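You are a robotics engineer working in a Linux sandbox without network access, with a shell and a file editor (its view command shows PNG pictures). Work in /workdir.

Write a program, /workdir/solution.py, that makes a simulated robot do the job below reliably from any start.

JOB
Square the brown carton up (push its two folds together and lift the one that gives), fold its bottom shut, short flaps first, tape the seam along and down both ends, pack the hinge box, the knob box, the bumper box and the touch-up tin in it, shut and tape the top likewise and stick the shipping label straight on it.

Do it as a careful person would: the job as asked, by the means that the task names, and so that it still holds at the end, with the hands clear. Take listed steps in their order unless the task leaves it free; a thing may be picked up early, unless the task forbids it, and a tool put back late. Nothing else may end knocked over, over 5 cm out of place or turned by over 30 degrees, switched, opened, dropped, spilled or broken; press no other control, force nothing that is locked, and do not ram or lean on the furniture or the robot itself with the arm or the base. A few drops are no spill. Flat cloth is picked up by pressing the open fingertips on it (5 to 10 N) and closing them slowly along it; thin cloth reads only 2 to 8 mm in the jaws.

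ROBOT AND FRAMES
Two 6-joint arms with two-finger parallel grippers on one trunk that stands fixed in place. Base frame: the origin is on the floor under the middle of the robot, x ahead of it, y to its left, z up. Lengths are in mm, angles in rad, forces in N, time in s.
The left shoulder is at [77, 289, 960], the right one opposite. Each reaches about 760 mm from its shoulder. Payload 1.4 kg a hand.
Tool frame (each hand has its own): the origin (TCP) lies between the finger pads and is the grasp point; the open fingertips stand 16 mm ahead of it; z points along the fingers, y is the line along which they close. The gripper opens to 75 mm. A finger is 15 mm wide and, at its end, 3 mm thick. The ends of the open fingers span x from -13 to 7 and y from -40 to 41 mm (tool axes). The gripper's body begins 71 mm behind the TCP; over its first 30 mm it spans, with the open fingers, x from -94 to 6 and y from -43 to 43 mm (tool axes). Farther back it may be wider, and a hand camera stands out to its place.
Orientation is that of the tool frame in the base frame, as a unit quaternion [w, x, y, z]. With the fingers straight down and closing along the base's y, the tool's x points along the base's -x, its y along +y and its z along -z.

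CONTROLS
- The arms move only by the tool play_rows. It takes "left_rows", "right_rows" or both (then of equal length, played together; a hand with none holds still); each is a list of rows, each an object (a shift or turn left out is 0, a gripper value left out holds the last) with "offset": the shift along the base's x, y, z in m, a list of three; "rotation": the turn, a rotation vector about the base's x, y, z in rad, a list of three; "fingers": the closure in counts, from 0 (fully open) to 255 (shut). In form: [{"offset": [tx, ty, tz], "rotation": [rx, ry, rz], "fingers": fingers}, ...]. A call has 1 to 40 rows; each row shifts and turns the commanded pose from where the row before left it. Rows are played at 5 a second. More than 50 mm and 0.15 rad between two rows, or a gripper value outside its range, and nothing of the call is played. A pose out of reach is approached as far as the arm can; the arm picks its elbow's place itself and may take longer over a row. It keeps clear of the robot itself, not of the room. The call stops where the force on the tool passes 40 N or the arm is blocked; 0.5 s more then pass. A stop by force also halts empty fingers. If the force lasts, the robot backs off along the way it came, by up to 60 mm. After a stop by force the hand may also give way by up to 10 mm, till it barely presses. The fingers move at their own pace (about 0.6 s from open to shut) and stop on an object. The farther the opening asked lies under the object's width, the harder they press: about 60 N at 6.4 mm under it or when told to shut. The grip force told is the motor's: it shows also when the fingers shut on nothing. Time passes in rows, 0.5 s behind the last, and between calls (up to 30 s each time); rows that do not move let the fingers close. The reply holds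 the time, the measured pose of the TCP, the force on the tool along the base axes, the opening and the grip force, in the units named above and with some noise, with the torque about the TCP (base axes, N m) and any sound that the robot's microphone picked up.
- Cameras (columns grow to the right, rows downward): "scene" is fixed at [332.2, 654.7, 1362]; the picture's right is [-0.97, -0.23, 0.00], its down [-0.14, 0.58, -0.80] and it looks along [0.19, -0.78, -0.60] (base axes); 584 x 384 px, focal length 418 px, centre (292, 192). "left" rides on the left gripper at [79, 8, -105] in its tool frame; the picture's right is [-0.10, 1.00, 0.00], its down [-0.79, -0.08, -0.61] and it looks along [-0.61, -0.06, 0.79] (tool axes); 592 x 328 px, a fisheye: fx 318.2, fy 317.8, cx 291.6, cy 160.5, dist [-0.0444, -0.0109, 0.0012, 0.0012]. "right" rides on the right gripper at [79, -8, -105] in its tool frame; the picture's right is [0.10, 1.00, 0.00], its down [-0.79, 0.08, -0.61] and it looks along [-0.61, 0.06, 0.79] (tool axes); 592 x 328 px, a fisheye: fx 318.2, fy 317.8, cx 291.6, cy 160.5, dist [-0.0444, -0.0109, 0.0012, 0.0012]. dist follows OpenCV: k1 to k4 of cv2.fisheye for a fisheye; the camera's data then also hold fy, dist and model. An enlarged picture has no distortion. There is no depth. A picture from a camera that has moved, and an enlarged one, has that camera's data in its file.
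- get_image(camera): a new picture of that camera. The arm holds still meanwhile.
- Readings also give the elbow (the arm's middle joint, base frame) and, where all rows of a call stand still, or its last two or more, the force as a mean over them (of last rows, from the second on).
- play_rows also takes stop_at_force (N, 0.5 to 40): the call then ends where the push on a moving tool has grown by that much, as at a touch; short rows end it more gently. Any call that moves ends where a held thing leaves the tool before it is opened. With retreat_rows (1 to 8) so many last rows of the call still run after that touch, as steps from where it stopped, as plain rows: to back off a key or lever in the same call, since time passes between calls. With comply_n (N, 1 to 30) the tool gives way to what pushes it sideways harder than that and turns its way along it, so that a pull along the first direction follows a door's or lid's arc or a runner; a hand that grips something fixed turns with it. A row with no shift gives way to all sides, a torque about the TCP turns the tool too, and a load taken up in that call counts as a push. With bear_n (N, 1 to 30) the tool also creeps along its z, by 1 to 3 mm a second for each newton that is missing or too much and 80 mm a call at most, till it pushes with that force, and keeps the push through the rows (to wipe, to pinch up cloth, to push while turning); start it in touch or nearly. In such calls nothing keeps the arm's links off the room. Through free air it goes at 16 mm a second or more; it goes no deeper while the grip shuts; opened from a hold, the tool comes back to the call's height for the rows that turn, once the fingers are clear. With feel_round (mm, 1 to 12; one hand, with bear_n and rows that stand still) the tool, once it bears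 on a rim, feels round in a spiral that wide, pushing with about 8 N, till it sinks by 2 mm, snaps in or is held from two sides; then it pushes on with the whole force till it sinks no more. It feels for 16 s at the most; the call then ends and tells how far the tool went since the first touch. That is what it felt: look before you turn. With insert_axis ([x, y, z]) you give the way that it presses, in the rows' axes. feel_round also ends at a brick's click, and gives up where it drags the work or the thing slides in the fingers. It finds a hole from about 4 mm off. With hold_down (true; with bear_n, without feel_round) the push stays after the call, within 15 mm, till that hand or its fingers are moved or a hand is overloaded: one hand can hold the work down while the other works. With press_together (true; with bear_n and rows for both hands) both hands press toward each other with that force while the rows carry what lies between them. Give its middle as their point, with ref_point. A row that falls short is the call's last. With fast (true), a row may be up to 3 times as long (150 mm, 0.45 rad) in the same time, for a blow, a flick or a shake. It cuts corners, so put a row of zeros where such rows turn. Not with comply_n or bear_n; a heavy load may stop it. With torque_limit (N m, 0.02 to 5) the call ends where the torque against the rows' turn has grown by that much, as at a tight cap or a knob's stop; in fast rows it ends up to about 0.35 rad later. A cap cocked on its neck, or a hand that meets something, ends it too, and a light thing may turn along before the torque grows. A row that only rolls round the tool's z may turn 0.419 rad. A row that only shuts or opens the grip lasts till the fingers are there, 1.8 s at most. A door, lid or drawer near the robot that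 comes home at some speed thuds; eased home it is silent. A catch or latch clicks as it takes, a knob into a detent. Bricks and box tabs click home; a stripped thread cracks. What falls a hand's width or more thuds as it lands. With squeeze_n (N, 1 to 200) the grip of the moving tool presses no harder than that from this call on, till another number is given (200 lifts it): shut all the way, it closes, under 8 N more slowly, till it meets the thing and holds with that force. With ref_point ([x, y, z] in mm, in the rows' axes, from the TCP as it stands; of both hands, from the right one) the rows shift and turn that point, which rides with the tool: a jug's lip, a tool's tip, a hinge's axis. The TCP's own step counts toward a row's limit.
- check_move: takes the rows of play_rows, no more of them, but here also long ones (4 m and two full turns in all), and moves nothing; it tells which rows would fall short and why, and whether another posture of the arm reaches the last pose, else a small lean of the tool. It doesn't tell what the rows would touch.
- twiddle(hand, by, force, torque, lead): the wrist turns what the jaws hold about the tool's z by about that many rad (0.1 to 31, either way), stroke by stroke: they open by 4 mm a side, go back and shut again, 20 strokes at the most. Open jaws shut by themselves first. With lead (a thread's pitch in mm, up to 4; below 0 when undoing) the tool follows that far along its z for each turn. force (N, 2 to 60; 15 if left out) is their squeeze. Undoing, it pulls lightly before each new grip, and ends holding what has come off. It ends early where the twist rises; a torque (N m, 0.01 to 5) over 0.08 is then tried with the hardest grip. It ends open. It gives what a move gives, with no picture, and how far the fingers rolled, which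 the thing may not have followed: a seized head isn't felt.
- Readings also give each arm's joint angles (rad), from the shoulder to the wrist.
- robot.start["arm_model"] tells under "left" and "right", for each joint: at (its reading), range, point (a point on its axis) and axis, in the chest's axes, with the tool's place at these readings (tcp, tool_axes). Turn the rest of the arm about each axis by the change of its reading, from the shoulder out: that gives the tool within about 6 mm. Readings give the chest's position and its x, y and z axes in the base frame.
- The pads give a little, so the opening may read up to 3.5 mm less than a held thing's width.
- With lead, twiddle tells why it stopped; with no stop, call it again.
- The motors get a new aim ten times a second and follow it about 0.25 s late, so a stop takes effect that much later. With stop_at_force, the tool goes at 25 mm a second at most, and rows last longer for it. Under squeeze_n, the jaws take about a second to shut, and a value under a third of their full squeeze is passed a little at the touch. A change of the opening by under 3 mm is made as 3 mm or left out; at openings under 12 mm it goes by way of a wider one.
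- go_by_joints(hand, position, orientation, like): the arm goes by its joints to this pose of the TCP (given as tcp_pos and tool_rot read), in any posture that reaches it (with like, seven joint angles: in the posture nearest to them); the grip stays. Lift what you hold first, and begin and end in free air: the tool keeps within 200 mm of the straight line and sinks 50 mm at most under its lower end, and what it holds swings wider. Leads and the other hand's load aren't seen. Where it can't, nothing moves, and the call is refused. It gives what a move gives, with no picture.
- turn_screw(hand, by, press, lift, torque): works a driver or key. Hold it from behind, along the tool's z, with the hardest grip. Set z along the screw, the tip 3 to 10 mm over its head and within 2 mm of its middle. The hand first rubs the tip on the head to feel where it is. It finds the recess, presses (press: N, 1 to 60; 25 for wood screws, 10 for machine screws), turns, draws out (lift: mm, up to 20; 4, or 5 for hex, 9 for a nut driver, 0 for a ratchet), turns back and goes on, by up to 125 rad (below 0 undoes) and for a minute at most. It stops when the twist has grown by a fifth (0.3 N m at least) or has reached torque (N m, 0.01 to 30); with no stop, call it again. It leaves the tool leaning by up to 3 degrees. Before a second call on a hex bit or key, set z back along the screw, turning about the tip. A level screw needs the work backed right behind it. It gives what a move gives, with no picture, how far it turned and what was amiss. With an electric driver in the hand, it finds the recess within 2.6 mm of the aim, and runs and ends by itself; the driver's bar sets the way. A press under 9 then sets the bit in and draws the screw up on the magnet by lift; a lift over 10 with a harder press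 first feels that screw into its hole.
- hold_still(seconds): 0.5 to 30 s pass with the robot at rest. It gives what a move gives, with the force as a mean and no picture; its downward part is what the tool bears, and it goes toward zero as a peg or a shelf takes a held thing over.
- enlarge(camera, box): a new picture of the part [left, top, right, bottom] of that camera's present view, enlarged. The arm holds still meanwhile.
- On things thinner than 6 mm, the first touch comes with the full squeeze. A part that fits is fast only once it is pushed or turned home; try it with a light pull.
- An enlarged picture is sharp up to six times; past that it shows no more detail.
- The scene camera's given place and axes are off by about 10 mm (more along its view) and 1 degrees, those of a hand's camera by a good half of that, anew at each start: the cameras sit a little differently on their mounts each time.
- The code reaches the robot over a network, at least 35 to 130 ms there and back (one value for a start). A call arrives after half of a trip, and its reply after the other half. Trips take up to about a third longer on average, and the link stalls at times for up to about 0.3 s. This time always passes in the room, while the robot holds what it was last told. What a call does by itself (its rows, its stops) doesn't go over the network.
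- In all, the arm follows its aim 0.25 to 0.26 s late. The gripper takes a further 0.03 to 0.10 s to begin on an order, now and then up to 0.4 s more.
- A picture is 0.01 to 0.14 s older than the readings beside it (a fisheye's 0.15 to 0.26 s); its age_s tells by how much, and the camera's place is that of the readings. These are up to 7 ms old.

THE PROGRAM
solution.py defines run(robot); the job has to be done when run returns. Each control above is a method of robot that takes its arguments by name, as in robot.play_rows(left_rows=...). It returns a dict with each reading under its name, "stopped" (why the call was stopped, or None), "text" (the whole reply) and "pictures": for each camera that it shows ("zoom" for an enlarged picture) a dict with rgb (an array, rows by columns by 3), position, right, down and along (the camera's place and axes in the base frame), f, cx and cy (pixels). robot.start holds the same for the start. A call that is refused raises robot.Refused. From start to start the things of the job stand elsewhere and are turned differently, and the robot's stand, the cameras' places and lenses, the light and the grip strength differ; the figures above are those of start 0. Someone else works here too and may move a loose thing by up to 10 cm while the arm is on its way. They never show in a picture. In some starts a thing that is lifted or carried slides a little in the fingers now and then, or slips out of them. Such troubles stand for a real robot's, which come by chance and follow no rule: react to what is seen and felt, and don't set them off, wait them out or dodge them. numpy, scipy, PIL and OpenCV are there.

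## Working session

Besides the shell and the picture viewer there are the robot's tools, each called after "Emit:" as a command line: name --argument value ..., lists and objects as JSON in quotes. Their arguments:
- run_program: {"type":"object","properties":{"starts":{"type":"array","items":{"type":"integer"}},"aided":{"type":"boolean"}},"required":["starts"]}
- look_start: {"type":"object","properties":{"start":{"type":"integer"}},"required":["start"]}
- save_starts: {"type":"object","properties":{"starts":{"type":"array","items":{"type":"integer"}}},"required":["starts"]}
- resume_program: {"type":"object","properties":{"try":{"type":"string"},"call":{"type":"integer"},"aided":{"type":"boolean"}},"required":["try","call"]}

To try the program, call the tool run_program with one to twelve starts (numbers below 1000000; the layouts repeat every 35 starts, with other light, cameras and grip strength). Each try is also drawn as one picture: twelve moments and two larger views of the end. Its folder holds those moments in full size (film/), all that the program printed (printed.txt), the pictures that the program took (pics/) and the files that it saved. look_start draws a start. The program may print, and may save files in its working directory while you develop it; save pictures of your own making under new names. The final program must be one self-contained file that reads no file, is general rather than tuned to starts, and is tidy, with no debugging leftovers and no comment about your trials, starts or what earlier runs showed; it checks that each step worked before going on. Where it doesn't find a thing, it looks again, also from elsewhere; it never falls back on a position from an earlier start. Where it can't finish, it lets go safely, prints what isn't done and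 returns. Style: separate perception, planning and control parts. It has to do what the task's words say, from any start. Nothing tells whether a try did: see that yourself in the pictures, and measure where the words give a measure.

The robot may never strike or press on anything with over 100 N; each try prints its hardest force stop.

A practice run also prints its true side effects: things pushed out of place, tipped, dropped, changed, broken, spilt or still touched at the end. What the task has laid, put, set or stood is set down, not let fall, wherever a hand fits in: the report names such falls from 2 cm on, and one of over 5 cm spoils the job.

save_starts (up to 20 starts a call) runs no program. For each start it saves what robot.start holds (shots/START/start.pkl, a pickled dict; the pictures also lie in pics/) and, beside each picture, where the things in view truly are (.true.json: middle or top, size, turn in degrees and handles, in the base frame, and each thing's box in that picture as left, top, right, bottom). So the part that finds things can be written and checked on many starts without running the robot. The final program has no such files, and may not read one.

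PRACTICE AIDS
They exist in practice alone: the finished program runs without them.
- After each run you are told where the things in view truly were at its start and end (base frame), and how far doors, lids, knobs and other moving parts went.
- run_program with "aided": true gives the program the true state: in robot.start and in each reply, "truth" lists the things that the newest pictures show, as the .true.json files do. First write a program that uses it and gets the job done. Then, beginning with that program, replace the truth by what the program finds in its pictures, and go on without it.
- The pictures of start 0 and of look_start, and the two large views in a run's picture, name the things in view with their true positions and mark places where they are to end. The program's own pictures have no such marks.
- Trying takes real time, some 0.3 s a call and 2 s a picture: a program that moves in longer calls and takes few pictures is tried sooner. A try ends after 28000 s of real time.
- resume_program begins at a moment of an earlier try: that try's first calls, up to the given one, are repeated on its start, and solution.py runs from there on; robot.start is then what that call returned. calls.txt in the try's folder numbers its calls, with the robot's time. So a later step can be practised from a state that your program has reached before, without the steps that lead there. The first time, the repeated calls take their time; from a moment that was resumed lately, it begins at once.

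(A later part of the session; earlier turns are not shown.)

```bash
cd /workdir; ls; wc -l src/*; cat src/00_base.py src/10_arm.py src/20_things.py
```

```text
__pycache__
dry.py
dryall
exp
last
mk
mont.py
pics
release
runs
shots
solution.py
src
start0
sub.py
tile.py
v
   107 src/00_base.py
   171 src/10_arm.py
   156 src/20_things.py
   143 src/30_see.py
   209 src/35_find.py
   107 src/40_plan.py
   109 src/45_plangoods.py
    67 src/47_planplaces.py
   256 src/50_control.py
   169 src/60_job.py
   124 src/62_square.py
    87 src/63_carry.py
    63 src/65_flaps.py
   171 src/70_gun.py
   126 src/75_goods.py
    60 src/78_label.py
    63 src/80_main.py
  2188 total
"""Erect, tape, pack, close and label a carton with two soft arms."""
import contextlib
import copy
import functools
import itertools

import cv2
import numpy as np
from scipy import ndimage
from scipy.spatial.distance import cdist
from scipy.spatial.transform import Rotation, Slerp

# ----------------------------------------------------------------------------
# Geometry
# ----------------------------------------------------------------------------

EX, EY, EZ = np.eye(3)
RANDOM = np.random.default_rng(0)


class Failure(Exception):
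    """A step did not work and could not be put right."""


def vec(*values):
    return np.array(values, float)


def unit(v):
    v = np.asarray(v, float)
    return v / np.linalg.norm(v)


def cross(a, b):
    return a[..., [1, 2, 0]] * b[..., [2, 0, 1]] - a[..., [2, 0, 1]] * b[..., [1, 2, 0]]


def turn(rotvec):
    return cv2.Rodrigues(np.array(rotvec, float))[0]


def turn_vector(matrix):
    return Rotation.from_matrix(matrix).as_rotvec()


def rx(degrees):
    return turn(EX * np.radians(degrees))


def ry(degrees):
    return turn(EY * np.radians(degrees))


def rz(degrees):
    return turn(EZ * np.radians(degrees))


def sind(degrees):
    return np.sin(np.radians(degrees))


def cosd(degrees):
    return np.cos(np.radians(degrees))


def wrap(degrees, period=360.0):
    return (degrees + period / 2) % period - period / 2


class Pose:
    """A rigid frame: origin p (mm) and axes R (columns)."""

    def __init__(self, p=(0, 0, 0), R=None):
        self.p = np.array(p, float)
        self.R = np.eye(3) if R is None else np.array(R, float)

    def __matmul__(self, other):
        return Pose(self.p + self.R @ other.p, self.R @ other.R)

    def __call__(self, points):
        return np.asarray(points, float) @ self.R.T + self.p

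    def inverse(self):
        return Pose(-self.R.T @ self.p, self.R.T)

    def shifted(self, offset):
        return Pose(self.p + offset, self.R)

    def blend(self, other, t):
        return Pose(self.p + t * (other.p - self.p), turn(t * turn_vector(other.R @ self.R.T)) @ self.R)

    def gap(self, other):
        """Distance (mm) and angle (rad) to another frame."""
        return np.linalg.norm(other.p - self.p), np.linalg.norm(turn_vector(other.R @ self.R.T))

    @property
    def yaw(self):
        return np.degrees(np.arctan2(self.R[1, 0], self.R[0, 0]))


def axes(z, y):
    """Tool axes with the fingers along z, closing as nearly as may be along y."""
    z = unit(z)
    y = unit(np.asarray(y, float) - z * np.dot(y, z))
    return np.column_stack([cross(y, z), y, z])


# ----------------------------------------------------------------------------
# Model of the arms
# ----------------------------------------------------------------------------

SIDE = {"left": 1, "right": -1}
OTHER = {"left": "right", "right": "left"}
DOWN = axes(-EZ, EY)
TIP = 16.0
UPPER_ARM, FOREARM, FOREARM_BEND, WRIST, HAND, HAND_OFFSET = 264.0, 252.2, 0.2402, 74.0, 166.3, 44.1
JOINT_RANGE = np.array([[-2.58, 3.02], [-1.536, 2.059], [0.035, 3.054],
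                        [-1.536, 1.536], [0.035, 3.107], [-2.059, 2.059]])
JOINT_STIFFNESS = vec(80, 80, 80, 11, 11, 11)
JOINT_LAG = vec(8.3, 10, 10, 20, 17, 13) / 1000
JOINT_LAG_PER_NM = vec(0, 2, 2, 0, 0, 0) / 1000
GEAR_GIVE = vec(2.5, 0.8, 1.3, 5, 7, 6) / 1000
GEAR_PLAY = vec(1.2, 0, 0, 1.2, 1.2, 0.5) / 1000
LINK_SPHERES, GUARD = 13, 50.0
FINGER_CORNERS = np.array([(6.5, -39.3, 15.5), (6.5, 39.3, 15.5)])


def at_tip(point, R):
    """The tool pose that has the fingertips' middle at a point."""
    return Pose(np.asarray(point, float) - TIP * R[:, 2], R)


def arm_chain(hand, q):
    """Tool pose, and a point and the axis of each joint, at the joint angles q."""
    side = SIDE[hand]
    out = vec(np.cos(q[0]), -side * np.sin(q[0]), 0)
    across = vec(-out[1], out[0], 0)

    def along(angle):
        return np.sin(angle) * out + np.cos(angle) * EZ

    pitch, swing, roll = q[1] + q[2] + q[3], side * (q[4] - np.pi / 2), -side * q[5]
    z = np.cos(swing) * along(pitch) + np.sin(swing) * across
    x0 = along(pitch + np.pi / 2)
    y0 = np.cos(swing) * across - np.sin(swing) * along(pitch)
    x, y = np.cos(roll) * x0 + np.sin(roll) * y0, np.cos(roll) * y0 - np.sin(roll) * x0
    foot = vec(60, 300 * side, 960)
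    shoulder = foot + 20 * out
    elbow = shoulder + UPPER_ARM * along(q[1])
    wrist = elbow + FOREARM * along(q[1] + q[2] - FOREARM_BEND)
    knuckle = wrist + WRIST * along(pitch)
    tool = Pose(knuckle + HAND * z + HAND_OFFSET * x, np.column_stack([x, y, z]))
    return (tool, np.array([foot, shoulder, elbow, wrist, knuckle, knuckle]),
            np.array([-side * EZ, across, across, across, -side * x0, -side * z]))


def arm_joints(hand, tool):
    """Joint angles for a tool pose, and their margin (rad) to the limits; below 0 it is out of reach."""
    side, z = SIDE[hand], tool.R[:, 2]
    knuckle = tool.p - HAND * z - HAND_OFFSET * tool.R[:, 0] - vec(60, 300 * side, 960)
    heading = np.arctan2(knuckle[1], knuckle[0])
    out = vec(np.cos(heading), np.sin(heading), 0)
    across = vec(-out[1], out[0], 0)
    pitch = np.arctan2(z @ out, z[2]) % (2 * np.pi)
    swing = np.arcsin(np.clip(z @ across, -1, 1))
    reach, height = knuckle @ out - WRIST * np.sin(pitch) - 20, knuckle[2] - WRIST * np.cos(pitch)
    span = np.hypot(reach, height)
    bend = np.arccos(np.clip((span ** 2 - UPPER_ARM ** 2 - FOREARM ** 2) / (2 * UPPER_ARM * FOREARM), -1, 1))
    lean = np.arctan2(reach, height) - np.arctan2(FOREARM * np.sin(bend), UPPER_ARM + FOREARM * np.cos(bend))
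    x0 = np.cos(pitch) * out - np.sin(pitch) * EZ
    roll = np.arctan2(-x0 @ tool.R[:, 1], x0 @ tool.R[:, 0])
    q = vec(-side * heading, lean, bend + FOREARM_BEND, pitch - lean - bend - FOREARM_BEND,
            np.pi / 2 + side * swing, -side * roll)
    margin = min((q - JOINT_RANGE[:, 0]).min(), (JOINT_RANGE[:, 1] - q).min(), (UPPER_ARM + FOREARM - span) / 150)
    return q, margin


def joint_torques(hand, q, point, force):
    """Torques (N m) with which the joints exert a force at a point given in the tool frame."""
    tool, points, joint_axes = arm_chain(hand, q)
    return cross(joint_axes, tool(point) - points) @ force / 1000


def weight_torques(hand, q):
    """Torques (N m) that the arm's own weight puts on the joints."""
    tool, points, joint_axes = arm_chain(hand, q)
    masses = ((1, 1.47, (points[1] + points[2]) / 2), (2, 0.98, (points[2] + points[3]) / 2),
              (3, 0.47, 0.2 * points[3] + 0.8 * points[4] + 55 * SIDE[hand] * joint_axes[4]),
              (4, 0.4, points[4]), (5, 0.7, tool((-34, 0, -86))))
    torques = np.zeros(6)
    for link, mass, centre in masses:
        torques[:link + 1] -= 9.81e-3 * mass * cross(joint_axes, centre - points)[:link + 1, 2]
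    return torques


def camera_mount(hand):
    """The hand camera's place in the tool frame, as designed."""
    return Pose(R=rz(5.7 * SIDE[hand])) @ Pose((79.7, 0, -105.1), axes((-0.612, 0, 0.791), (-0.791, 0, -0.612)))


class Build:
    """How one arm differs from its design: its joints' zeros, its seat and its camera's mount."""

    USUAL = np.r_[0, 0.011, -0.005, np.zeros(7), -0.02, np.zeros(7)]
    SPREAD = np.r_[[0.015] * 3, [0.035] * 3, 7, 4, 4, 0.006, 0.008, 0.003, [5] * 3, [0.012] * 3]

    def __init__(self, hand, errors=USUAL):
        self.hand, self.errors = hand, errors
        foot = vec(60, 300 * SIDE[hand], 960)
        self.seat = Pose(foot + errors[6:9], turn(errors[9:12])) @ Pose(-foot)
        self.mount = camera_mount(hand) @ Pose(errors[12:15], turn(errors[15:18]))

    def twist(self, torques):
        """How far the joints stand from their readings while they bear these torques."""
        return self.errors[:6] + GEAR_GIVE * torques + GEAR_PLAY * np.tanh(torques / 0.03)

    def tool(self, q, torques):
        return self.seat @ arm_chain(self.hand, q + self.twist(torques))[0]

    def joints(self, tool):
        return arm_joints(self.hand, self.seat.inverse() @ tool)


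def spheres_along(start, end, radius, count):
    ends, shares = np.empty((2, 4)), np.arange(count)[:, None] / (count - 1)
    ends[:, :3], ends[:, 3] = (start, end), radius
    return ends[0] + shares * (ends[1] - ends[0])


def placed(pose, spheres):
    return np.column_stack([pose(spheres[:, :3]), spheres[:, 3]])


@functools.lru_cache(None)
def hand_spheres(width):
    """The gripper's bulk in the tool frame, as rows of x, y, z and radius; the first is the grasp point."""
    parts = [[(0, 0, 0, 0), (90, 0, -118, 21)], spheres_along((-44, 0, -112), (-44, 0, -170), 33, 3),
             spheres_along((0, 0, -125), (70, 0, -122), 8, 5)]
    for side in (-1, 1):
        y = side * width / 2
        parts += [spheres_along((-1, y, 9), (-9, y + side * 6, -62), (7, 15), 5),
                  spheres_along((-14, y, -10), (-68, y + side * 6, -66), (8, 15), 5),
                  spheres_along((-10, side * 28, -86), (-78, side * 28, -86), 18, 4),
                  [(-44 + side * 34, 0, -86, 18)]]
    return np.vstack(parts)


def arm_spheres(hand, q, width, held=()):
    """The bulk of a whole arm in the base frame, with that of a thing held in the tool frame."""
    tool, (_, shoulder, elbow, wrist, knuckle, _), joint_axes = arm_chain(hand, q)
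    motor = SIDE[hand] * joint_axes[4]
    crook = elbow + 60 * cross(unit(wrist - elbow), joint_axes[1])
    return np.vstack([placed(tool, np.vstack([hand_spheres(round(width)), *held])),
                      spheres_along(knuckle + 40 * motor, knuckle + 70 * motor, 34, 2),
                      spheres_along(wrist, knuckle + 50 * motor, (42, 34), 3), spheres_along(crook, wrist, 36, 7),
                      spheres_along(shoulder, elbow, 48, 6)])


def arm_gap(one, other):
    """Distance between two arms' spheres, less what the robot keeps between a grasp point and the other's links."""
    gaps = cdist(one[:, :3], other[:, :3]) - other[:, 3] - one[:, 3:]
    return min(gaps.min(), gaps[0, -LINK_SPHERES:].min() - GUARD, gaps[-LINK_SPHERES:, 0].min() - GUARD)


def body_gap(tool):
    """How far a tool pose stays outside the room that the robot keeps round its own body."""
    x, _, z = tool((-30, 0, -70))
    return np.hypot(max(x - 120, 0), max(z - 900, 0)) - 137


def box_gaps(spheres, boxes):
    """Distance from each sphere to the nearest box; a box is the pose of its middle and its size."""
    middles, turns, sizes = map(np.array, zip(*[(pose.p, pose.R, size) for pose, size in boxes]))
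    x, y, z = (np.abs((spheres[:, :3] - middles[:, None]) @ turns) - sizes[:, None] / 2).T
    outside = np.sqrt(np.maximum(x, 0) ** 2 + np.maximum(y, 0) ** 2 + np.maximum(z, 0) ** 2)
    return (outside + np.minimum(np.maximum(np.maximum(x, y), z), 0)).min(1) - spheres[:, 3]


# ----------------------------------------------------------------------------
# Models of the things
# ----------------------------------------------------------------------------

TABLE = 740.0
LENGTH, WIDTH, WALL, FLAP, CARD = 240.0, 170.0, 101.4, 86.0, 3.7
SLOT = 3.5
FLAT = 2.1
FAR, LEFT, NEAR, RIGHT = range(4)
END, FLANK, LID = LENGTH / 2 + CARD, WIDTH / 2 + CARD, (WALL + CARD) / 2
ON_FLAPS, ON_WALL, ON_BOTTOM = TABLE + WALL / 2 + FLAP, TABLE + FLANK, TABLE + LID
FLOOR = TABLE + 2 * CARD
ROLL, ROLLER, ROLLER_RADIUS = vec(37.5, 9.3, 1.7), vec(141, -50, 0), 12.0
LEAFLET, LEAFLET_LEAN, CLUTTER_HEIGHT = (100, 420, 297), 27.0, 45.0
LABEL, FEEDER = (114, 76, 0.5), (118, 120, 75)
GOODS = {"hinge box": (85, 52, 45), "knob box": (75, 52, 50), "bumper box": (70, 45, 28), "touch-up tin": (54, 54, 36)}


def block(pose, size):
    """A box as a solid: its middle, followed by the half edges that span it."""
    return np.vstack([pose.p, (pose.R * np.asarray(size) / 2).T])


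def drum(pose, radius, height):
    """A cylinder about the pose's z as a solid."""
    angles = np.arange(10) * np.pi / 10
    edges = radius * np.pi / 20 * np.column_stack([np.cos(angles), np.sin(angles), 0 * angles])
    return np.vstack([pose.p, np.vstack([edges, EZ * height / 2]) @ pose.R.T])


def standing(x, y, yaw, z):
    return Pose((x, y, z), rz(yaw))


class Look:
    """How a thing shows in pictures: its colours, what it is seen against, and its solids.

    Its frame lies at a height, and it looks the same again after a turn by the period (degrees).
    """

    def __init__(self, colours, backdrop, solids=(), height=TABLE, period=180):
        self.colours, self.backdrop, self.solids, self.height, self.period = colours, backdrop, solids, height, period

    def at(self, pose):
        return [np.vstack([pose(solid[0]), solid[1:] @ pose.R.T]) for solid in self.solids]


LOOKS = {name: Look([colour], ["plain", "card"], [block(Pose(), GOODS[name])], TABLE + GOODS[name][2] / 2)
         for name, colour in (("hinge box", "blue"), ("knob box", "green"), ("bumper box", "yellow"))}
LOOKS["touch-up tin"] = Look(["red"], ["plain", "card", "blue"], [drum(Pose((0, 0, 13.5)), 27, 9)], TABLE + 18, 10)
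LOOKS["carton"] = Look(["card"], ["plain"])
LOOKS["label"] = Look(["white"], ["table", "dark"], [block(Pose(), LABEL)], TABLE + FEEDER[2])
LOOKS["tape gun"] = Look(["tape", "red"], ["plain"], height=TABLE + 29, period=360,
                         solids=[drum(Pose(ROLL), 53, 47), block(Pose((-87.6, -17, 0.7)), (128, 20, 27))])

# The boxes that a thing takes up, in its own frame.
BULK = {name: [(Pose(), size)] for name, size in GOODS.items()}
BULK["label"] = [(Pose((26, 0, -FEEDER[2] / 2)), FEEDER), (Pose(), LABEL)]
BULK["tape gun"] = [(Pose((-88, -17, 0)), (130, 24, 30)), (Pose(ROLL), (104, 104, 58)),
                    (Pose((115, -32, 0), rz(-35)), (84, 44, 58))]


def bulk(name, pose):
    return [(pose @ part, size) for part, size in BULK[name]]


def gun_spheres():
    """The tape gun's bulk in its own frame, whose x runs from the handle to the head."""
    roll = [(32 + 28 * cosd(angle), 7 + 28 * sind(angle), 0, 32) for angle in range(0, 360, 60)]
    head = [(100, -25, 0, 30), (*ROLLER[:2], 16, 14), (*ROLLER[:2], -16, 14)]
    return np.vstack([spheres_along((-145, -16, 0), (-35, -16, 0), 18, 5), roll, head])


def box_spheres(size):
    """Spheres that about fill a box."""
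    return np.array([(*(np.multiply(corner, np.subtract(size, 22)) / 2), 14)
                     for corner in itertools.product((-1, 0, 1), (-1, 1), (-1, 1))])


def carton_panels(pose, corner=90.0, bottom=(0, 0, 0, 0), top=(0, 0, 0, 0)):
    """Pose and size of the four walls, then the bottom and the top flaps; long and short ones alternate.

    The carton's x runs along its long walls and its z from bottom to top; corner is the angle at the two folds.
    """
    short = vec(cosd(corner), sind(corner), 0)
    walls, flaps = [], {-1: [], 1: []}
    for index, (middle, along) in enumerate(((-short * WIDTH / 2, EX), (EX * LENGTH / 2, short),
                                             (short * WIDTH / 2, -EX), (-EX * LENGTH / 2, -short))):
        span, height = (WIDTH, WALL - 2 * CARD) if index % 2 else (LENGTH, WALL)
        inward = vec(-along[1], along[0], 0)
        middle = middle - inward * CARD / 2
        walls.append((pose @ Pose(middle, np.column_stack([along, inward, EZ])), (span, CARD, height)))
        for end, angle in ((-1, bottom[index]), (1, top[index])):
            up = cosd(angle) * EZ + end * sind(angle) * inward
            normal = cosd(angle) * inward - end * sind(angle) * EZ
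            flap = Pose(middle + end * (EZ * height + up * FLAP) / 2, np.column_stack([along, normal, up]))
            flaps[end].append((pose @ flap, (span - 2 * SLOT, CARD, FLAP)))
    return walls + flaps[-1] + flaps[1]


class Carton:
    """The carton's pose and the angles (degrees) of its corners and of the flaps at its lower and upper end."""

    def __init__(self, pose, corner=90.0, lower=(0, 0, 0, 0), upper=(0, 0, 0, 0)):
        self.pose, self.corner, self.lower, self.upper = pose, corner, vec(*lower), vec(*upper)

    def panels(self):
        return carton_panels(self.pose, self.corner, self.lower, self.upper)

    def solids(self):
        return np.array([block(*panel) for panel in self.panels])

    @property
    def hull(self):
        """The box round the whole carton."""
        solids = self.moved(Pose()).solids
        spans = np.abs(solids[:, 1:]).sum(1)
        low, high = (solids[:, 0] - spans).min(0), (solids[:, 0] + spans).max(0)
        return self.pose @ Pose((low + high) / 2), high - low

    def moved(self, pose):
        return Carton(pose, self.corner, self.lower, self.upper)

    def nudged(self, x, y, yaw):
        return self.moved(Pose(self.pose.p + (x, y, 0), rz(yaw) @ self.pose.R))

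    def righted(self):
        """The same carton; if it stands on its head, with its frame turned over."""
        if self.pose.R[2, 2] > -0.5:
            return self
        order = [NEAR, LEFT, FAR, RIGHT]
        return Carton(self.pose @ Pose(R=rx(180)), 180 - self.corner, self.upper[order], self.lower[order])

    def folded(self, angles):
        return Carton(self.pose, self.corner, self.lower, [angles.get(k, self.upper[k]) for k in range(4)])

    def on_flap(self, flap, radius, along):
        """A point on an upper flap's outer face, and the way in which it folds."""
        pose = self.panels[8 + flap][0]
        return pose((along, -CARD / 2, radius - FLAP / 2)), pose.R[:, 1]

    def flap_angle(self, flap, point):
        """The angle at which an upper flap touches a point."""
        _, inward, up = self.folded({flap: 0}).panels[8 + flap][0].inverse()(point) + EZ * FLAP / 2
        return np.degrees(np.arctan2(inward, up))


def lying_carton(x, y, yaw, corner=FLAT):
    """A carton on a long wall, whose middle is at x, y; the yaw is that of the way to the fold that lies free."""
    R = rz(yaw) @ rx(90)
    middle = vec(x, y, TABLE + CARD) + R @ vec(cosd(corner), sind(corner), 0) * WIDTH / 2
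    return Carton(Pose(middle, R @ rz(180)), corner)
```

```bash
cd /workdir; cat src/40_plan.py
```

```text
# ----------------------------------------------------------------------------
# Planning: free ways for an arm
# ----------------------------------------------------------------------------

FIXTURES = [(Pose((650, 0, TABLE - 100)), (950, 3000, 200)), (Pose((0, 0, 775)), (240, 900, 200))]


def ease(arm, pose, other, obstacles):
    """How much room a tool pose leaves to joint limits, the other arm and obstacles: 1 is plenty, below 0 too little."""
    q, margin = arm.build.joints(pose)
    if margin < 0:
        return margin / 0.05 - 2
    spheres = arm.spheres_at(q)
    distance = cdist(spheres[:, :3], pose(arm.contact + np.outer((-0.5, 0, 0.5), arm.opening * EY))).min(1)
    far = distance > 22
    room = box_gaps(spheres[far], obstacles + FIXTURES) / np.minimum(20, distance[far] / 6)
    return min(1, margin / 0.25, arm_gap(spheres, other) / 20, body_gap(pose) / 15, room.min())


def climb(score, size, step):
    """The numbers near zero with the best score that a random search finds."""
    best = np.zeros(size)
    most = score(best)
    for stride in np.geomspace(step, step / 10, 40 * size):
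        if most > 0.95:
            break
        chosen = RANDOM.random(size) < max(0.3, 2 / size)
        trial = best * RANDOM.choice((1, 1, 0.9)) + stride * RANDOM.normal(size=size) * chosen * RANDOM.random()
        value = score(trial)
        if value > most:
            best, most = trial, value
    return best, most


def eases(hands, paths, scenes):
    """The ease of every pose in the hands' paths, which run in step through scenes of obstacles."""
    values = []
    for hand, path in paths.items():
        other = hands[OTHER[hand]]
        for index, (pose, obstacles) in enumerate(zip(path, scenes)):
            partner = paths[other.hand][index] if other.hand in paths else other.aim.pose
            values.append(ease(hands[hand], pose, other.spheres_at(other.build.joints(partner)[0]), obstacles))
    return values


def tuned(hands, paths, scenes, size):
    """The paths, out of those that some numbers near zero give, that leave the arms room."""
    def score(numbers):
        values = eases(hands, paths(numbers), scenes)
        return 0.7 * min(values) + 0.3 * np.mean(values) - 0.7 * numbers @ numbers

    numbers, _ = climb(score, size, 0.4)
    log("  LEAN", np.degrees(numbers), np.array(eases(hands, paths(numbers), scenes)))
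    return paths(numbers)


def leaned(hands, paths, scenes):
    """The hands' paths, with each tool turned about its contact as little as gives the arms room."""
    def turned(numbers):
        return {hand: [Pose(pose(hands[hand].contact), turn(rotvec) @ pose.R) @ Pose(-hands[hand].contact)
                       for pose, rotvec in zip(path, np.linspace(*ends, len(path)))]
                for (hand, path), ends in zip(paths.items(), numbers.reshape(-1, 2, 3))}

    return tuned(hands, turned, scenes, 6 * len(paths))


def find_way(arm, other, obstacles, start, goal):
    """Closely spaced joint angles from start to goal that keep an arm clear of all else."""
    def room(q):
        spheres = arm.spheres_at(q)
        tool, (foot, shoulder, *_, knuckle), _ = arm_chain(arm.hand, q)
        return min(arm_gap(spheres, other), box_gaps(spheres, obstacles + FIXTURES).min(),
                   body_gap(tool) + 15, (knuckle - foot) @ unit(shoulder - foot) - 60)

    def between(a, b, step):
        return np.linspace(a, b, int(np.abs((b - a) * (1, 1, 1, 0.6, 0.5, 0.4)).max() / step) + 2)

    def free(a, b):
        return all(room(q) > min(25, *(gap + 25 * np.abs(q - end).max() for end, gap in ends))
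                   for q in RANDOM.permutation(between(a, b, 0.06)))

    ends = [(q, room(q) - 4) for q in (start, goal)]
    low, high = JOINT_RANGE[:, 0] + (0.1, 0.1, 0.5, 0.1, 0.25, 0.1), JOINT_RANGE[:, 1] - (0.1, 0.1, 0.1, 0.1, 0.25, 0.1)
    for attempt in range(600):
        scatter = RANDOM.normal(size=(2, 6)) * min(0.7, attempt / 120)
        lift = vec(0, -1, -0.3, 0.5, 0, 0) * min(0.6, attempt / 15)
        stops = np.clip(np.linspace(start, goal, 9)[[1, 7]] + lift + scatter, low, high)
        legs = [start, *stops, goal] if attempt else [start, goal]
        if all(free(a, b) for a, b in zip(legs, legs[1:])):
            return np.vstack([[start]] + [between(a, b, 0.03)[1:] for a, b in zip(legs, legs[1:])])
    raise Failure(f"there is no free way for the {arm.hand} arm")


def vantage(arm, target, offset, other, obstacles):
    """A tool pose whose camera sees a target above the fingertips, from about an offset away."""
    sight = Pose(arm.build.mount.p, ry(-22))

    def pose(numbers):
        away = turn(numbers[:3]) @ offset
        return Pose(target + away, axes(-away, EY) @ turn(4 * numbers[3] * EZ)) @ sight.inverse()

    def score(numbers):
        return ease(arm, pose(numbers), other, obstacles) - 3 * np.linalg.norm(numbers[:3]) ** 2

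    return pose(climb(score, 4, 0.6)[0])
```

```bash
cd /workdir; cat src/50_control.py src/60_job.py
```

```text
# ----------------------------------------------------------------------------
# Control
# ----------------------------------------------------------------------------

class Aim:
    """Where a tool is to be, with what force it is to push there, and how its fingers are to stand."""

    def __init__(self, pose, force=(0, 0, 0), fingers=None):
        self.pose, self.force, self.fingers = pose, np.array(force, float), fingers

    def blend(self, other, t):
        return Aim(self.pose.blend(other.pose, t), self.force + t * (other.force - self.force), other.fingers)


class Arm:
    """One arm's readings and command, which leads the aim by the joints' friction and give."""

    def __init__(self, hand, reply):
        self.hand = hand
        self.build = Build(hand)
        self.prepare((0, 0, TIP), 75)
        self.release()
        self.read(reply)
        self.restart()

    def read(self, reply):
        w, x, y, z = reply[self.hand + "_tool_rot"]
        self.reading = Pose(reply[self.hand + "_tcp_pos"], Rotation.from_quat([x, y, z, w]).as_matrix())
        self.q = arm_joints(self.hand, self.reading)[0]
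        self.width = reply[self.hand + "_width"]
        self.force = np.array(reply[self.hand + "_ft_force"], float)

    def restart(self):
        """Go on from where the arm is, as the robot does at the start and after a stop."""
        self.command, self.sense, self.trim = self.reading, np.zeros(6), np.zeros(6)
        self.aim, self.lost, self.strained = Aim(self.pose), False, False

    def rebuild(self, errors):
        before = self.pose
        self.build = Build(self.hand, errors)
        self.aim = Aim(self.pose @ before.inverse() @ self.aim.pose)

    @property
    def torques(self):
        """What the gears bear (N m)."""
        return weight_torques(self.hand, self.q) - JOINT_STIFFNESS * (arm_joints(self.hand, self.command)[0] - self.q)

    @property
    def pose(self):
        return self.build.tool(self.q, self.torques)

    @property
    def push(self):
        """The force (N) at the contact, judged by how far the joints trail their command."""
        friction = self.sense * (JOINT_LAG + JOINT_LAG_PER_NM * np.abs(self.torques))
        effort = JOINT_STIFFNESS * (arm_joints(self.hand, self.command)[0] - self.q - friction)
        effort -= joint_torques(self.hand, self.q, self.load[0], self.load[1] * EZ)
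        levers = joint_torques(self.hand, self.q, self.contact, np.eye(3))
        doubt = JOINT_STIFFNESS * JOINT_LAG
        return np.linalg.lstsq(levers / doubt[:, None], effort / doubt, rcond=None)[0]

    @property
    def point(self):
        """Where the contact is."""
        return self.pose(self.contact)

    def prepare(self, contact, opening):
        """Choose the point of the tool that is to touch next, and the opening with which the hand travels."""
        self.contact, self.opening = vec(*contact), opening

    def touching(self, point, R):
        """The tool pose that has the contact at a point."""
        return Pose(point, R) @ Pose(-self.contact)

    def hold(self, thing, spheres, weight):
        """Note that the hand holds a thing, whose pose is given in the tool frame."""
        self.held, self.load = (placed(thing, spheres),), (thing.p, weight)

    def release(self):
        self.held, self.load = (), (vec(0, 0, 0), 0.0)

    @property
    def spheres(self):
        return placed(self.build.seat, arm_spheres(self.hand, self.build.joints(self.pose)[0], self.width, self.held))

    def spheres_at(self, q):
        return placed(self.build.seat, arm_spheres(self.hand, q, self.width if self.held else self.opening, self.held))

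    def joints_for(self, pose):
        q, margin = self.build.joints(pose)
        if margin < -0.05:
            raise Failure(f"the {self.hand} hand cannot reach {pose.p.round()}")
        return q

    def command_for(self, aim, slack=False):
        """Advance to the next aim and give the pose to command for it.

        With slack, a command that lies far ahead is taken back by as much as the joints' friction makes up for.
        """
        q = self.joints_for(aim.pose)
        self.sense = np.clip(self.sense + (q - self.build.joints(self.aim.pose)[0]) / 0.003, -1, 1)
        self.aim = aim
        weight = weight_torques(self.hand, q)
        effort = (joint_torques(self.hand, q, self.contact, aim.force)
                  + joint_torques(self.hand, q, self.load[0], self.load[1] * EZ))
        sense = -0.5 * np.tanh(effort / 0.1) if slack and self.strained else self.sense
        lead = sense * (JOINT_LAG + JOINT_LAG_PER_NM * np.abs(effort - weight)) + effort / JOINT_STIFFNESS
        reading = q - self.build.twist(weight - JOINT_STIFFNESS * lead)
        q = np.clip(reading + lead + self.trim, JOINT_RANGE[:, 0] + 0.03, JOINT_RANGE[:, 1] - 0.03)
        q[2] = max(q[2], FOREARM_BEND + 0.2)
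        command = arm_chain(self.hand, q)[0]
        self.strained = command.gap(arm_chain(self.hand, reading)[0])[0] > np.clip(6 * np.linalg.norm(aim.force), 38, 90)
        return command.shifted(max(0, 2 - body_gap(command)) * EX)

    def correct(self):
        """Lead the joints on by what they still lack."""
        lack = self.build.joints(self.aim.pose)[0] - self.build.joints(self.pose)[0]
        self.trim = np.clip(self.trim + 0.9 * lack * (self.sense == np.sign(lack)), -0.03, 0.03)
        self.sense = np.where(np.abs(lack) > 0.002, np.sign(lack), self.sense)


class Hands:
    """Moves both arms along aims."""

    def __init__(self, robot):
        self.robot, self.heard = robot, ""
        self.arms = {hand: Arm(hand, robot.start) for hand in SIDE}
        self.left, self.right = self.arms["left"], self.arms["right"]

    def __getitem__(self, hand):
        return self.arms[hand]

    def move(self, speed=180.0, rest=0, options=None, **paths):
        """Take each named hand through its aims (or poses) at a speed in mm/s; paths run in step."""
        paths = {hand: [a if isinstance(a, Aim) else Aim(a) for a in (path if isinstance(path, list) else [path])]
                 for hand, path in paths.items()}
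        rows = {hand: [] for hand in paths}
        last = {hand: self[hand].aim for hand in paths}
        for index in range(max(map(len, paths.values()))):
            goals = {hand: path[min(index, len(path) - 1)] for hand, path in paths.items()}
            count = 1
            for hand, goal in goals.items():
                distance, angle = last[hand].pose.gap(goal.pose)
                push = np.linalg.norm(goal.force - last[hand].force)
                count = max(count, 5 * max(distance, 250 * angle, 3 * push) / speed, angle / 0.135)
            count = int(np.ceil(count - 1e-6))
            for hand, goal in goals.items():
                rows[hand] += [last[hand].blend(goal, (k + 1) / count) for k in range(count)]
            last = goals
        if speed > 55:
            for hand, aims in rows.items():
                before = ([self[hand].aim] + aims)[-2]
                aims[-1:] = [before.blend(aims[-1], share) for share in (0.6, 0.88, 1)]
        self.play({hand: aims + [aims[-1]] * rest for hand, aims in rows.items()}, options or {})

    def play(self, aims, options):
        """Play one aim a row. No call may end with a command far ahead, since that counts as a blocked arm."""
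        steps, rows = [dict(zip(aims, together)) for together in zip(*aims.values())], []
        for step in steps:
            rows += self.rows_to(step)
            if len(rows) > 32 or step is steps[-1]:
                if step is not steps[-1]:
                    rows += self.rows_to(step) * 2
                if any(self[hand].strained for hand in step):
                    rows += self.rows_to(step) + self.rows_to(step, slack=True)
                self.send(rows, options)
                rows = []

    def rows_to(self, aims, slack=False):
        """The rows that take the hands on to their next aims."""
        commands = {hand: self[hand].command_for(aim, slack) for hand, aim in aims.items()}
        gaps = np.array([self[hand].command.gap(command) for hand, command in commands.items()])
        parts = int(max(1, np.ceil((gaps / (49.0, 0.149)).max())))
        row = {}
        for hand, command in commands.items():
            arm = self[hand]
            row[hand] = {"offset": ((command.p - arm.command.p) / parts / 1000).tolist(),
                         "rotation": (turn_vector(command.R @ arm.command.R.T) / parts).tolist()}
            if aims[hand].fingers is not None:
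                row[hand]["fingers"] = int(np.clip(round(255 * (1 - aims[hand].fingers / 75)), 0, 255))
            arm.command = command
        return [row] * parts

    def send(self, rows, options):
        for first in range(0, len(rows), 40):
            batch = {hand + "_rows": [row[hand] for row in rows[first:first + 40]] for hand in rows[0]}
            reply = self.robot.play_rows(**batch, **options)
            for arm in self.arms.values():
                arm.read(reply)
            self.heard += "".join(line for line in reply["text"].splitlines() if line.startswith("heard"))
            if reply["stopped"] or "out of reach" in reply["text"]:
                for hand in SIDE if reply["stopped"] else rows[0]:
                    self[hand].restart()
                    if not reply["stopped"]:
                        self.take_over(hand)
                    self[hand].lost = True
                raise Failure("an arm was held up on its way")

    def take_over(self, hand):
        """Get to know an arm's command again after a call that was cut short."""
        arm = self[hand]
        x, y, z, w = Rotation.from_matrix(arm.reading.R).as_quat().tolist()
        arm.restart()
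        with contextlib.suppress(self.robot.Refused):
            arm.read(self.robot.go_by_joints(hand=hand, position=arm.reading.p.tolist(), orientation=[w, x, y, z]))

    def wait(self, seconds):
        reply = self.robot.hold_still(seconds=seconds)
        for arm in self.arms.values():
            arm.read(reply)

    def settle(self, *hands, within=1.5):
        """Bring free hands to their aims more exactly."""
        self.wait(0.5)
        for _ in range(3):
            off = [hand for hand in hands if np.linalg.norm(
                self[hand].pose(self[hand].contact) - self[hand].aim.pose(self[hand].contact)) > within]
            if not off:
                return
            for hand in off:
                self[hand].correct()
            self.play({hand: [self[hand].aim] * 2 for hand in off}, {})

    def travel(self, hand, goal, obstacles, speed=230.0):
        """Take a hand to a pose along a way that keeps clear of the obstacles and the other arm."""
        arm = self[hand]
        way = find_way(arm, self[OTHER[hand]].spheres, obstacles,
                       arm.build.joints(arm.aim.pose)[0], arm.joints_for(goal))
        poses = [arm.build.seat @ arm_chain(hand, q)[0] for q in way]
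        steps = [max(np.multiply(a.gap(b), (1, 340))) for a, b in zip(poses, poses[1:])]
        along = np.cumsum(np.r_[0, np.maximum(steps, 1e-3)])
        strides = np.cumsum([0.5] + [1] * int(along[-1] * 5 / speed - 0.8) + [0.7, 0.4, 0.2])
        marks = np.interp(strides[:-1] / strides[-1] * along[-1], along, range(len(poses)))
        path = [poses[int(mark)].blend(poses[int(mark) + 1], mark % 1) for mark in marks] + [goal]
        arm.trim = np.zeros(6)
        fingers = None if arm.held else arm.opening
        self.play({hand: [Aim(pose, fingers=fingers) for pose in path + [goal]]}, {})
        if arm.lost and not arm.held:
            self.wait(0.5)
            self.take_over(hand)
            self.move(60, **{hand: goal})

    def back_off(self, hand, obstacles):
        """Stop pushing, and take a hand a short way straight to where it has most room."""
        arm, other = self[hand], self[OTHER[hand]].spheres
        here, back = arm.pose, -45 * arm.pose.R[:, 2]
        shifts = [60 * EZ, back, back + 60 * EZ, 200 * EZ, *(rz(yaw) @ (35, 0, 50) for yaw in range(0, 360, 90))]
        shift = max(shifts, key=lambda way: sum(ease(arm, here.shifted(share * way), other, obstacles) for share in (0.2, 0.5, 1)))
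        self.move(80, **{hand: [here, here.shifted(shift)]})

    def grip(self, squeeze=200.0, **widths):
        """Set the opening (mm) of the named hands."""
        aims = {hand: [Aim(self[hand].aim.pose, self[hand].aim.force, width)] * 3 for hand, width in widths.items()}
        self.play(aims, {"squeeze_n": squeeze})


# ----------------------------------------------------------------------------
# The job
# ----------------------------------------------------------------------------

SURVEY = {"left": [(0.6, 0.34, 1.73, 1.25, 1.26, 0.25), (-0.47, 0.4, 2.34, 0.97, 0.55, 1.07),
                   (0.35, -0.03, 1.05, 1.14, 1.19, 1.76), (0.6, -0.22, 2.32, 0.59, 2.11, -0.25),
                   (0.47, 0.46, 1.67, 1.36, 2.2, -1.28), (0.33, 0.17, 2.08, 0.23, 1.17, -1.85),
                   (-0.16, 0.32, 1.7, 1.14, 1.34, -1.42), (-0.36, 0.01, 1.32, 1.27, 1.83, -1.03)],
          "right": [(-0.16, -0.13, 2.57, 0.03, 0.38, 1.82), (0.46, 1.12, 0.93, 1.39, 0.45, 1.79),
                    (-0.35, 0.34, 2.4, 1.16, 0.47, 0.67), (0.78, 0.45, 1.67, 1.12, 1.83, 0.46),
                    (0.58, -0.11, 1.57, 0.72, 2.22, -0.9), (0.8, 0.5, 1.77, 0.78, 2.04, -1.66),
                    (0.12, 0.32, 1.92, 0.57, 0.86, -1.27), (-0.32, 0.71, 1.41, 1.21, 0.6, -1.81)]}
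OVERVIEW = {"left": [(400, 450, (-10, 0, 380)), (640, 150, (-220, 50, 380))],
            "right": [(570, -170, (-150, -30, 370)), (600, -400, (-110, 20, 370)), (370, -450, (-10, 20, 380))]}
REST = {"left": (-1.0, -0.25, 1.75, 1.3, 1.4, -0.3), "right": (-0.1, -0.25, 1.75, 1.3, 1.5, -0.1)}


class Job:
    """What the steps share: the hands, and where the things are."""

    def __init__(self, robot):
        self.robot, self.hands = robot, Hands(robot)
        self.fixed = [(Pose((600, 0, TABLE)), (900, 1500, 170)), (Pose((760, 250, 900), ry(20)), (150, 700, 500))]
        self.things, self.packed, self.borrowed, self.possible, self.views = {}, {}, {}, [], []
        self.carton = self.edge = self.left_edge = self.places = self.reserved = self.gun_home = None

    def surroundings(self, without=None):
        """The boxes of all that stands on the table, but for the carton."""
        return self.fixed + [box for name, pose in self.things.items() if name != without for box in bulk(name, pose)]

    def boxes(self, carton=None):
        carton = carton or self.carton
        return self.surroundings() + (carton.panels if carton else [])

    def travel(self, hand, goal):
        self.hands.travel(hand, goal, self.boxes())

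    def tuned(self, paths, cartons, size):
        return tuned(self.hands, paths, [self.boxes(carton) for carton in cartons], size)

    def leaned(self, paths, cartons):
        return leaned(self.hands, paths, [self.boxes(carton) for carton in cartons])

    def take_posture(self, hand, q):
        self.hands[hand].opening = 75
        self.travel(hand, self.hands[hand].build.seat @ arm_chain(hand, q)[0])

    def rest(self, *hands):
        for hand in hands:
            arm = self.hands[hand]
            if arm.lost or np.abs(arm.build.joints(arm.aim.pose)[0] - REST[hand]).max() > 0.01:
                self.take_posture(hand, REST[hand])

    def look(self, hand):
        """A picture from where a hand is."""
        self.hands.wait(0.5)
        arm, view = self.hands[hand], View(self.robot.get_image(camera=hand)["pictures"][hand], hand)
        view.posture, view.width = (arm.q, arm.torques), arm.width
        view.blockers = self.hands[OTHER[hand]].spheres + (0, 0, 0, 12)
        view.ride(arm.build, 6 if self.carton else 22)
        return view

    def look_at(self, hand, target, offset):
        """A hand's picture of a target, taken from about an offset away."""
        arm = self.hands[hand]
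        contact, opening = arm.contact, arm.opening
        arm.prepare((0, 0, 150), 75)
        self.travel(hand, vantage(arm, target, vec(*offset), self.hands[OTHER[hand]].spheres, self.boxes()))
        arm.prepare(contact, opening)
        return self.look(hand)

    def close_in(self, **goals):
        """Take hands to poses by the carton, and make sure from there that it is still in its place."""
        for hand, goal in goals.items():
            self.travel(hand, goal)
        shares = [bare_share(self.look(hand), self.carton) for hand in goals]
        log("   BARE", np.round(shares, 3).tolist())
        if max(shares) > 0.12:
            raise Failure("the carton has been moved")


def survey(job):
    """Look at the table from many postures, to learn how the arms are built and where the things are."""
    views = []
    job.rest("right")
    for hand in SIDE:
        for q in SURVEY[hand]:
            job.take_posture(hand, q)
            views.append(job.look(hand))
        views += [job.look_at(hand, vec(x, y, TABLE), offset) for x, y, offset in OVERVIEW[hand]]
        job.rest(hand)
        views.append(job.look(hand))
    place = guess_flat_carton(views)
    if place is None:
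        raise Failure("no flat carton is to be seen")
    place, errors, misfit = calibrate(views, place)
    log("CAL", place, misfit)
    if misfit > 2:
        raise Failure("the pictures of the carton do not agree")
    for hand in SIDE:
        job.hands[hand].rebuild(errors[hand])
    for view in views:
        view.ride(job.hands[view.camera].build, 6)
    job.carton = lying_carton(*place)
    map_table(job, views)


def map_table(job, views):
    """Note where the things and the table's edges are, and choose the places to work at."""
    for name in BULK:
        pose = locate(views, LOOKS[name])[0]
        hand = "left" if name == "tape gun" else "right"
        for x, y in itertools.product((420, 680), (400, 150)) if pose is None else ():
            views.append(job.look_at(hand, vec(x, SIDE[hand] * y, TABLE), (200 - x / 2, 0, 340)))
        pose = pose or locate(views, LOOKS[name])[0] or locate(views[-4:], LOOKS[name])[0]
        if pose is None:
            raise Failure(f"the {name} is not to be seen")
        job.things[name] = pose
    steps = light_steps(views) * clear_of(job.carton.panels)
    job.edge, job.left_edge = find_table(steps)
    foot = find_leaflet(steps, job.edge)
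    job.fixed = [(foot @ Pose(R=ry(LEAFLET_LEAN)) @ Pose(np.multiply(LEAFLET, (0.5, 0, 0.5))), LEAFLET)]
    job.fixed += find_clutter(views, job.edge, job.boxes())
    job.places, job.reserved = work_places(job.edge, job.things["tape gun"].p, foot.p)


def search(job, hand, name):
    """Find a thing again round where it was, from above and if need be from the sides."""
    last, look, views = job.things[name], LOOKS[name], []
    for shift in ((0, 0, 0), (0, 90, 0), (0, -90, 0), (-90, 0, 0)):
        views.append(job.look_at(hand, last.p + shift, (200 - last.p[0] / 2, 0, 310)))
        pose, share = max(refine(views, look, last), locate(views, look, within(last, 60 + 70 * len(views))),
                          key=lambda found: found[1] if found[0] else 0)
        if pose and share > 0.8 - 0.08 * len(views):
            job.things[name] = standing(*pose.p[:2], last.yaw + wrap(pose.yaw - last.yaw, look.period), pose.p[2])
            return job.things[name]
    raise Failure(f"the {name} is not to be found")


def approach(job, hand, name, tool):
    """Take a hand to a pose by a thing, and give the thing's exact pose as it is seen from there."""
    def unmoved(seen):
        return max(np.divide(seen.gap(planned), (15, 0.25))) < 1

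    planned = job.things[name]
    job.travel(hand, planned @ tool)
    pose, share = refine([job.look(hand)], LOOKS[name], planned)
    log("   APP", name, pose and (pose.p - planned.p, round(pose.yaw - planned.yaw, 1)), round(share, 2))
    if pose is None or not unmoved(pose):
        pose = search(job, hand, name)
        if not unmoved(pose):
            raise Failure(f"the {name} has been moved")
        job.travel(hand, pose @ tool)
    job.things[name] = pose
    return pose


def find_carton(job):
    """Look at the carton from both sides; tells whether it is as expected, rather than in another possible state."""
    views = []
    for offset in ((-70, 260, 330), (-170, 130, 370)):
        views += [job.look_at(hand, job.carton.pose.p, np.multiply(offset, (1, side, 1))) for hand, side in SIDE.items()]
        cartons, shares = zip(*[fit_carton(views, carton) for carton in (job.carton, *job.possible)])
        if max(shares) > 0.72 - 0.06 * len(views):
            job.carton, job.possible, job.views = cartons[np.argmax(shares)], [], views
            return np.argmax(shares) == 0
    raise Failure("the carton does not look as it should")
```

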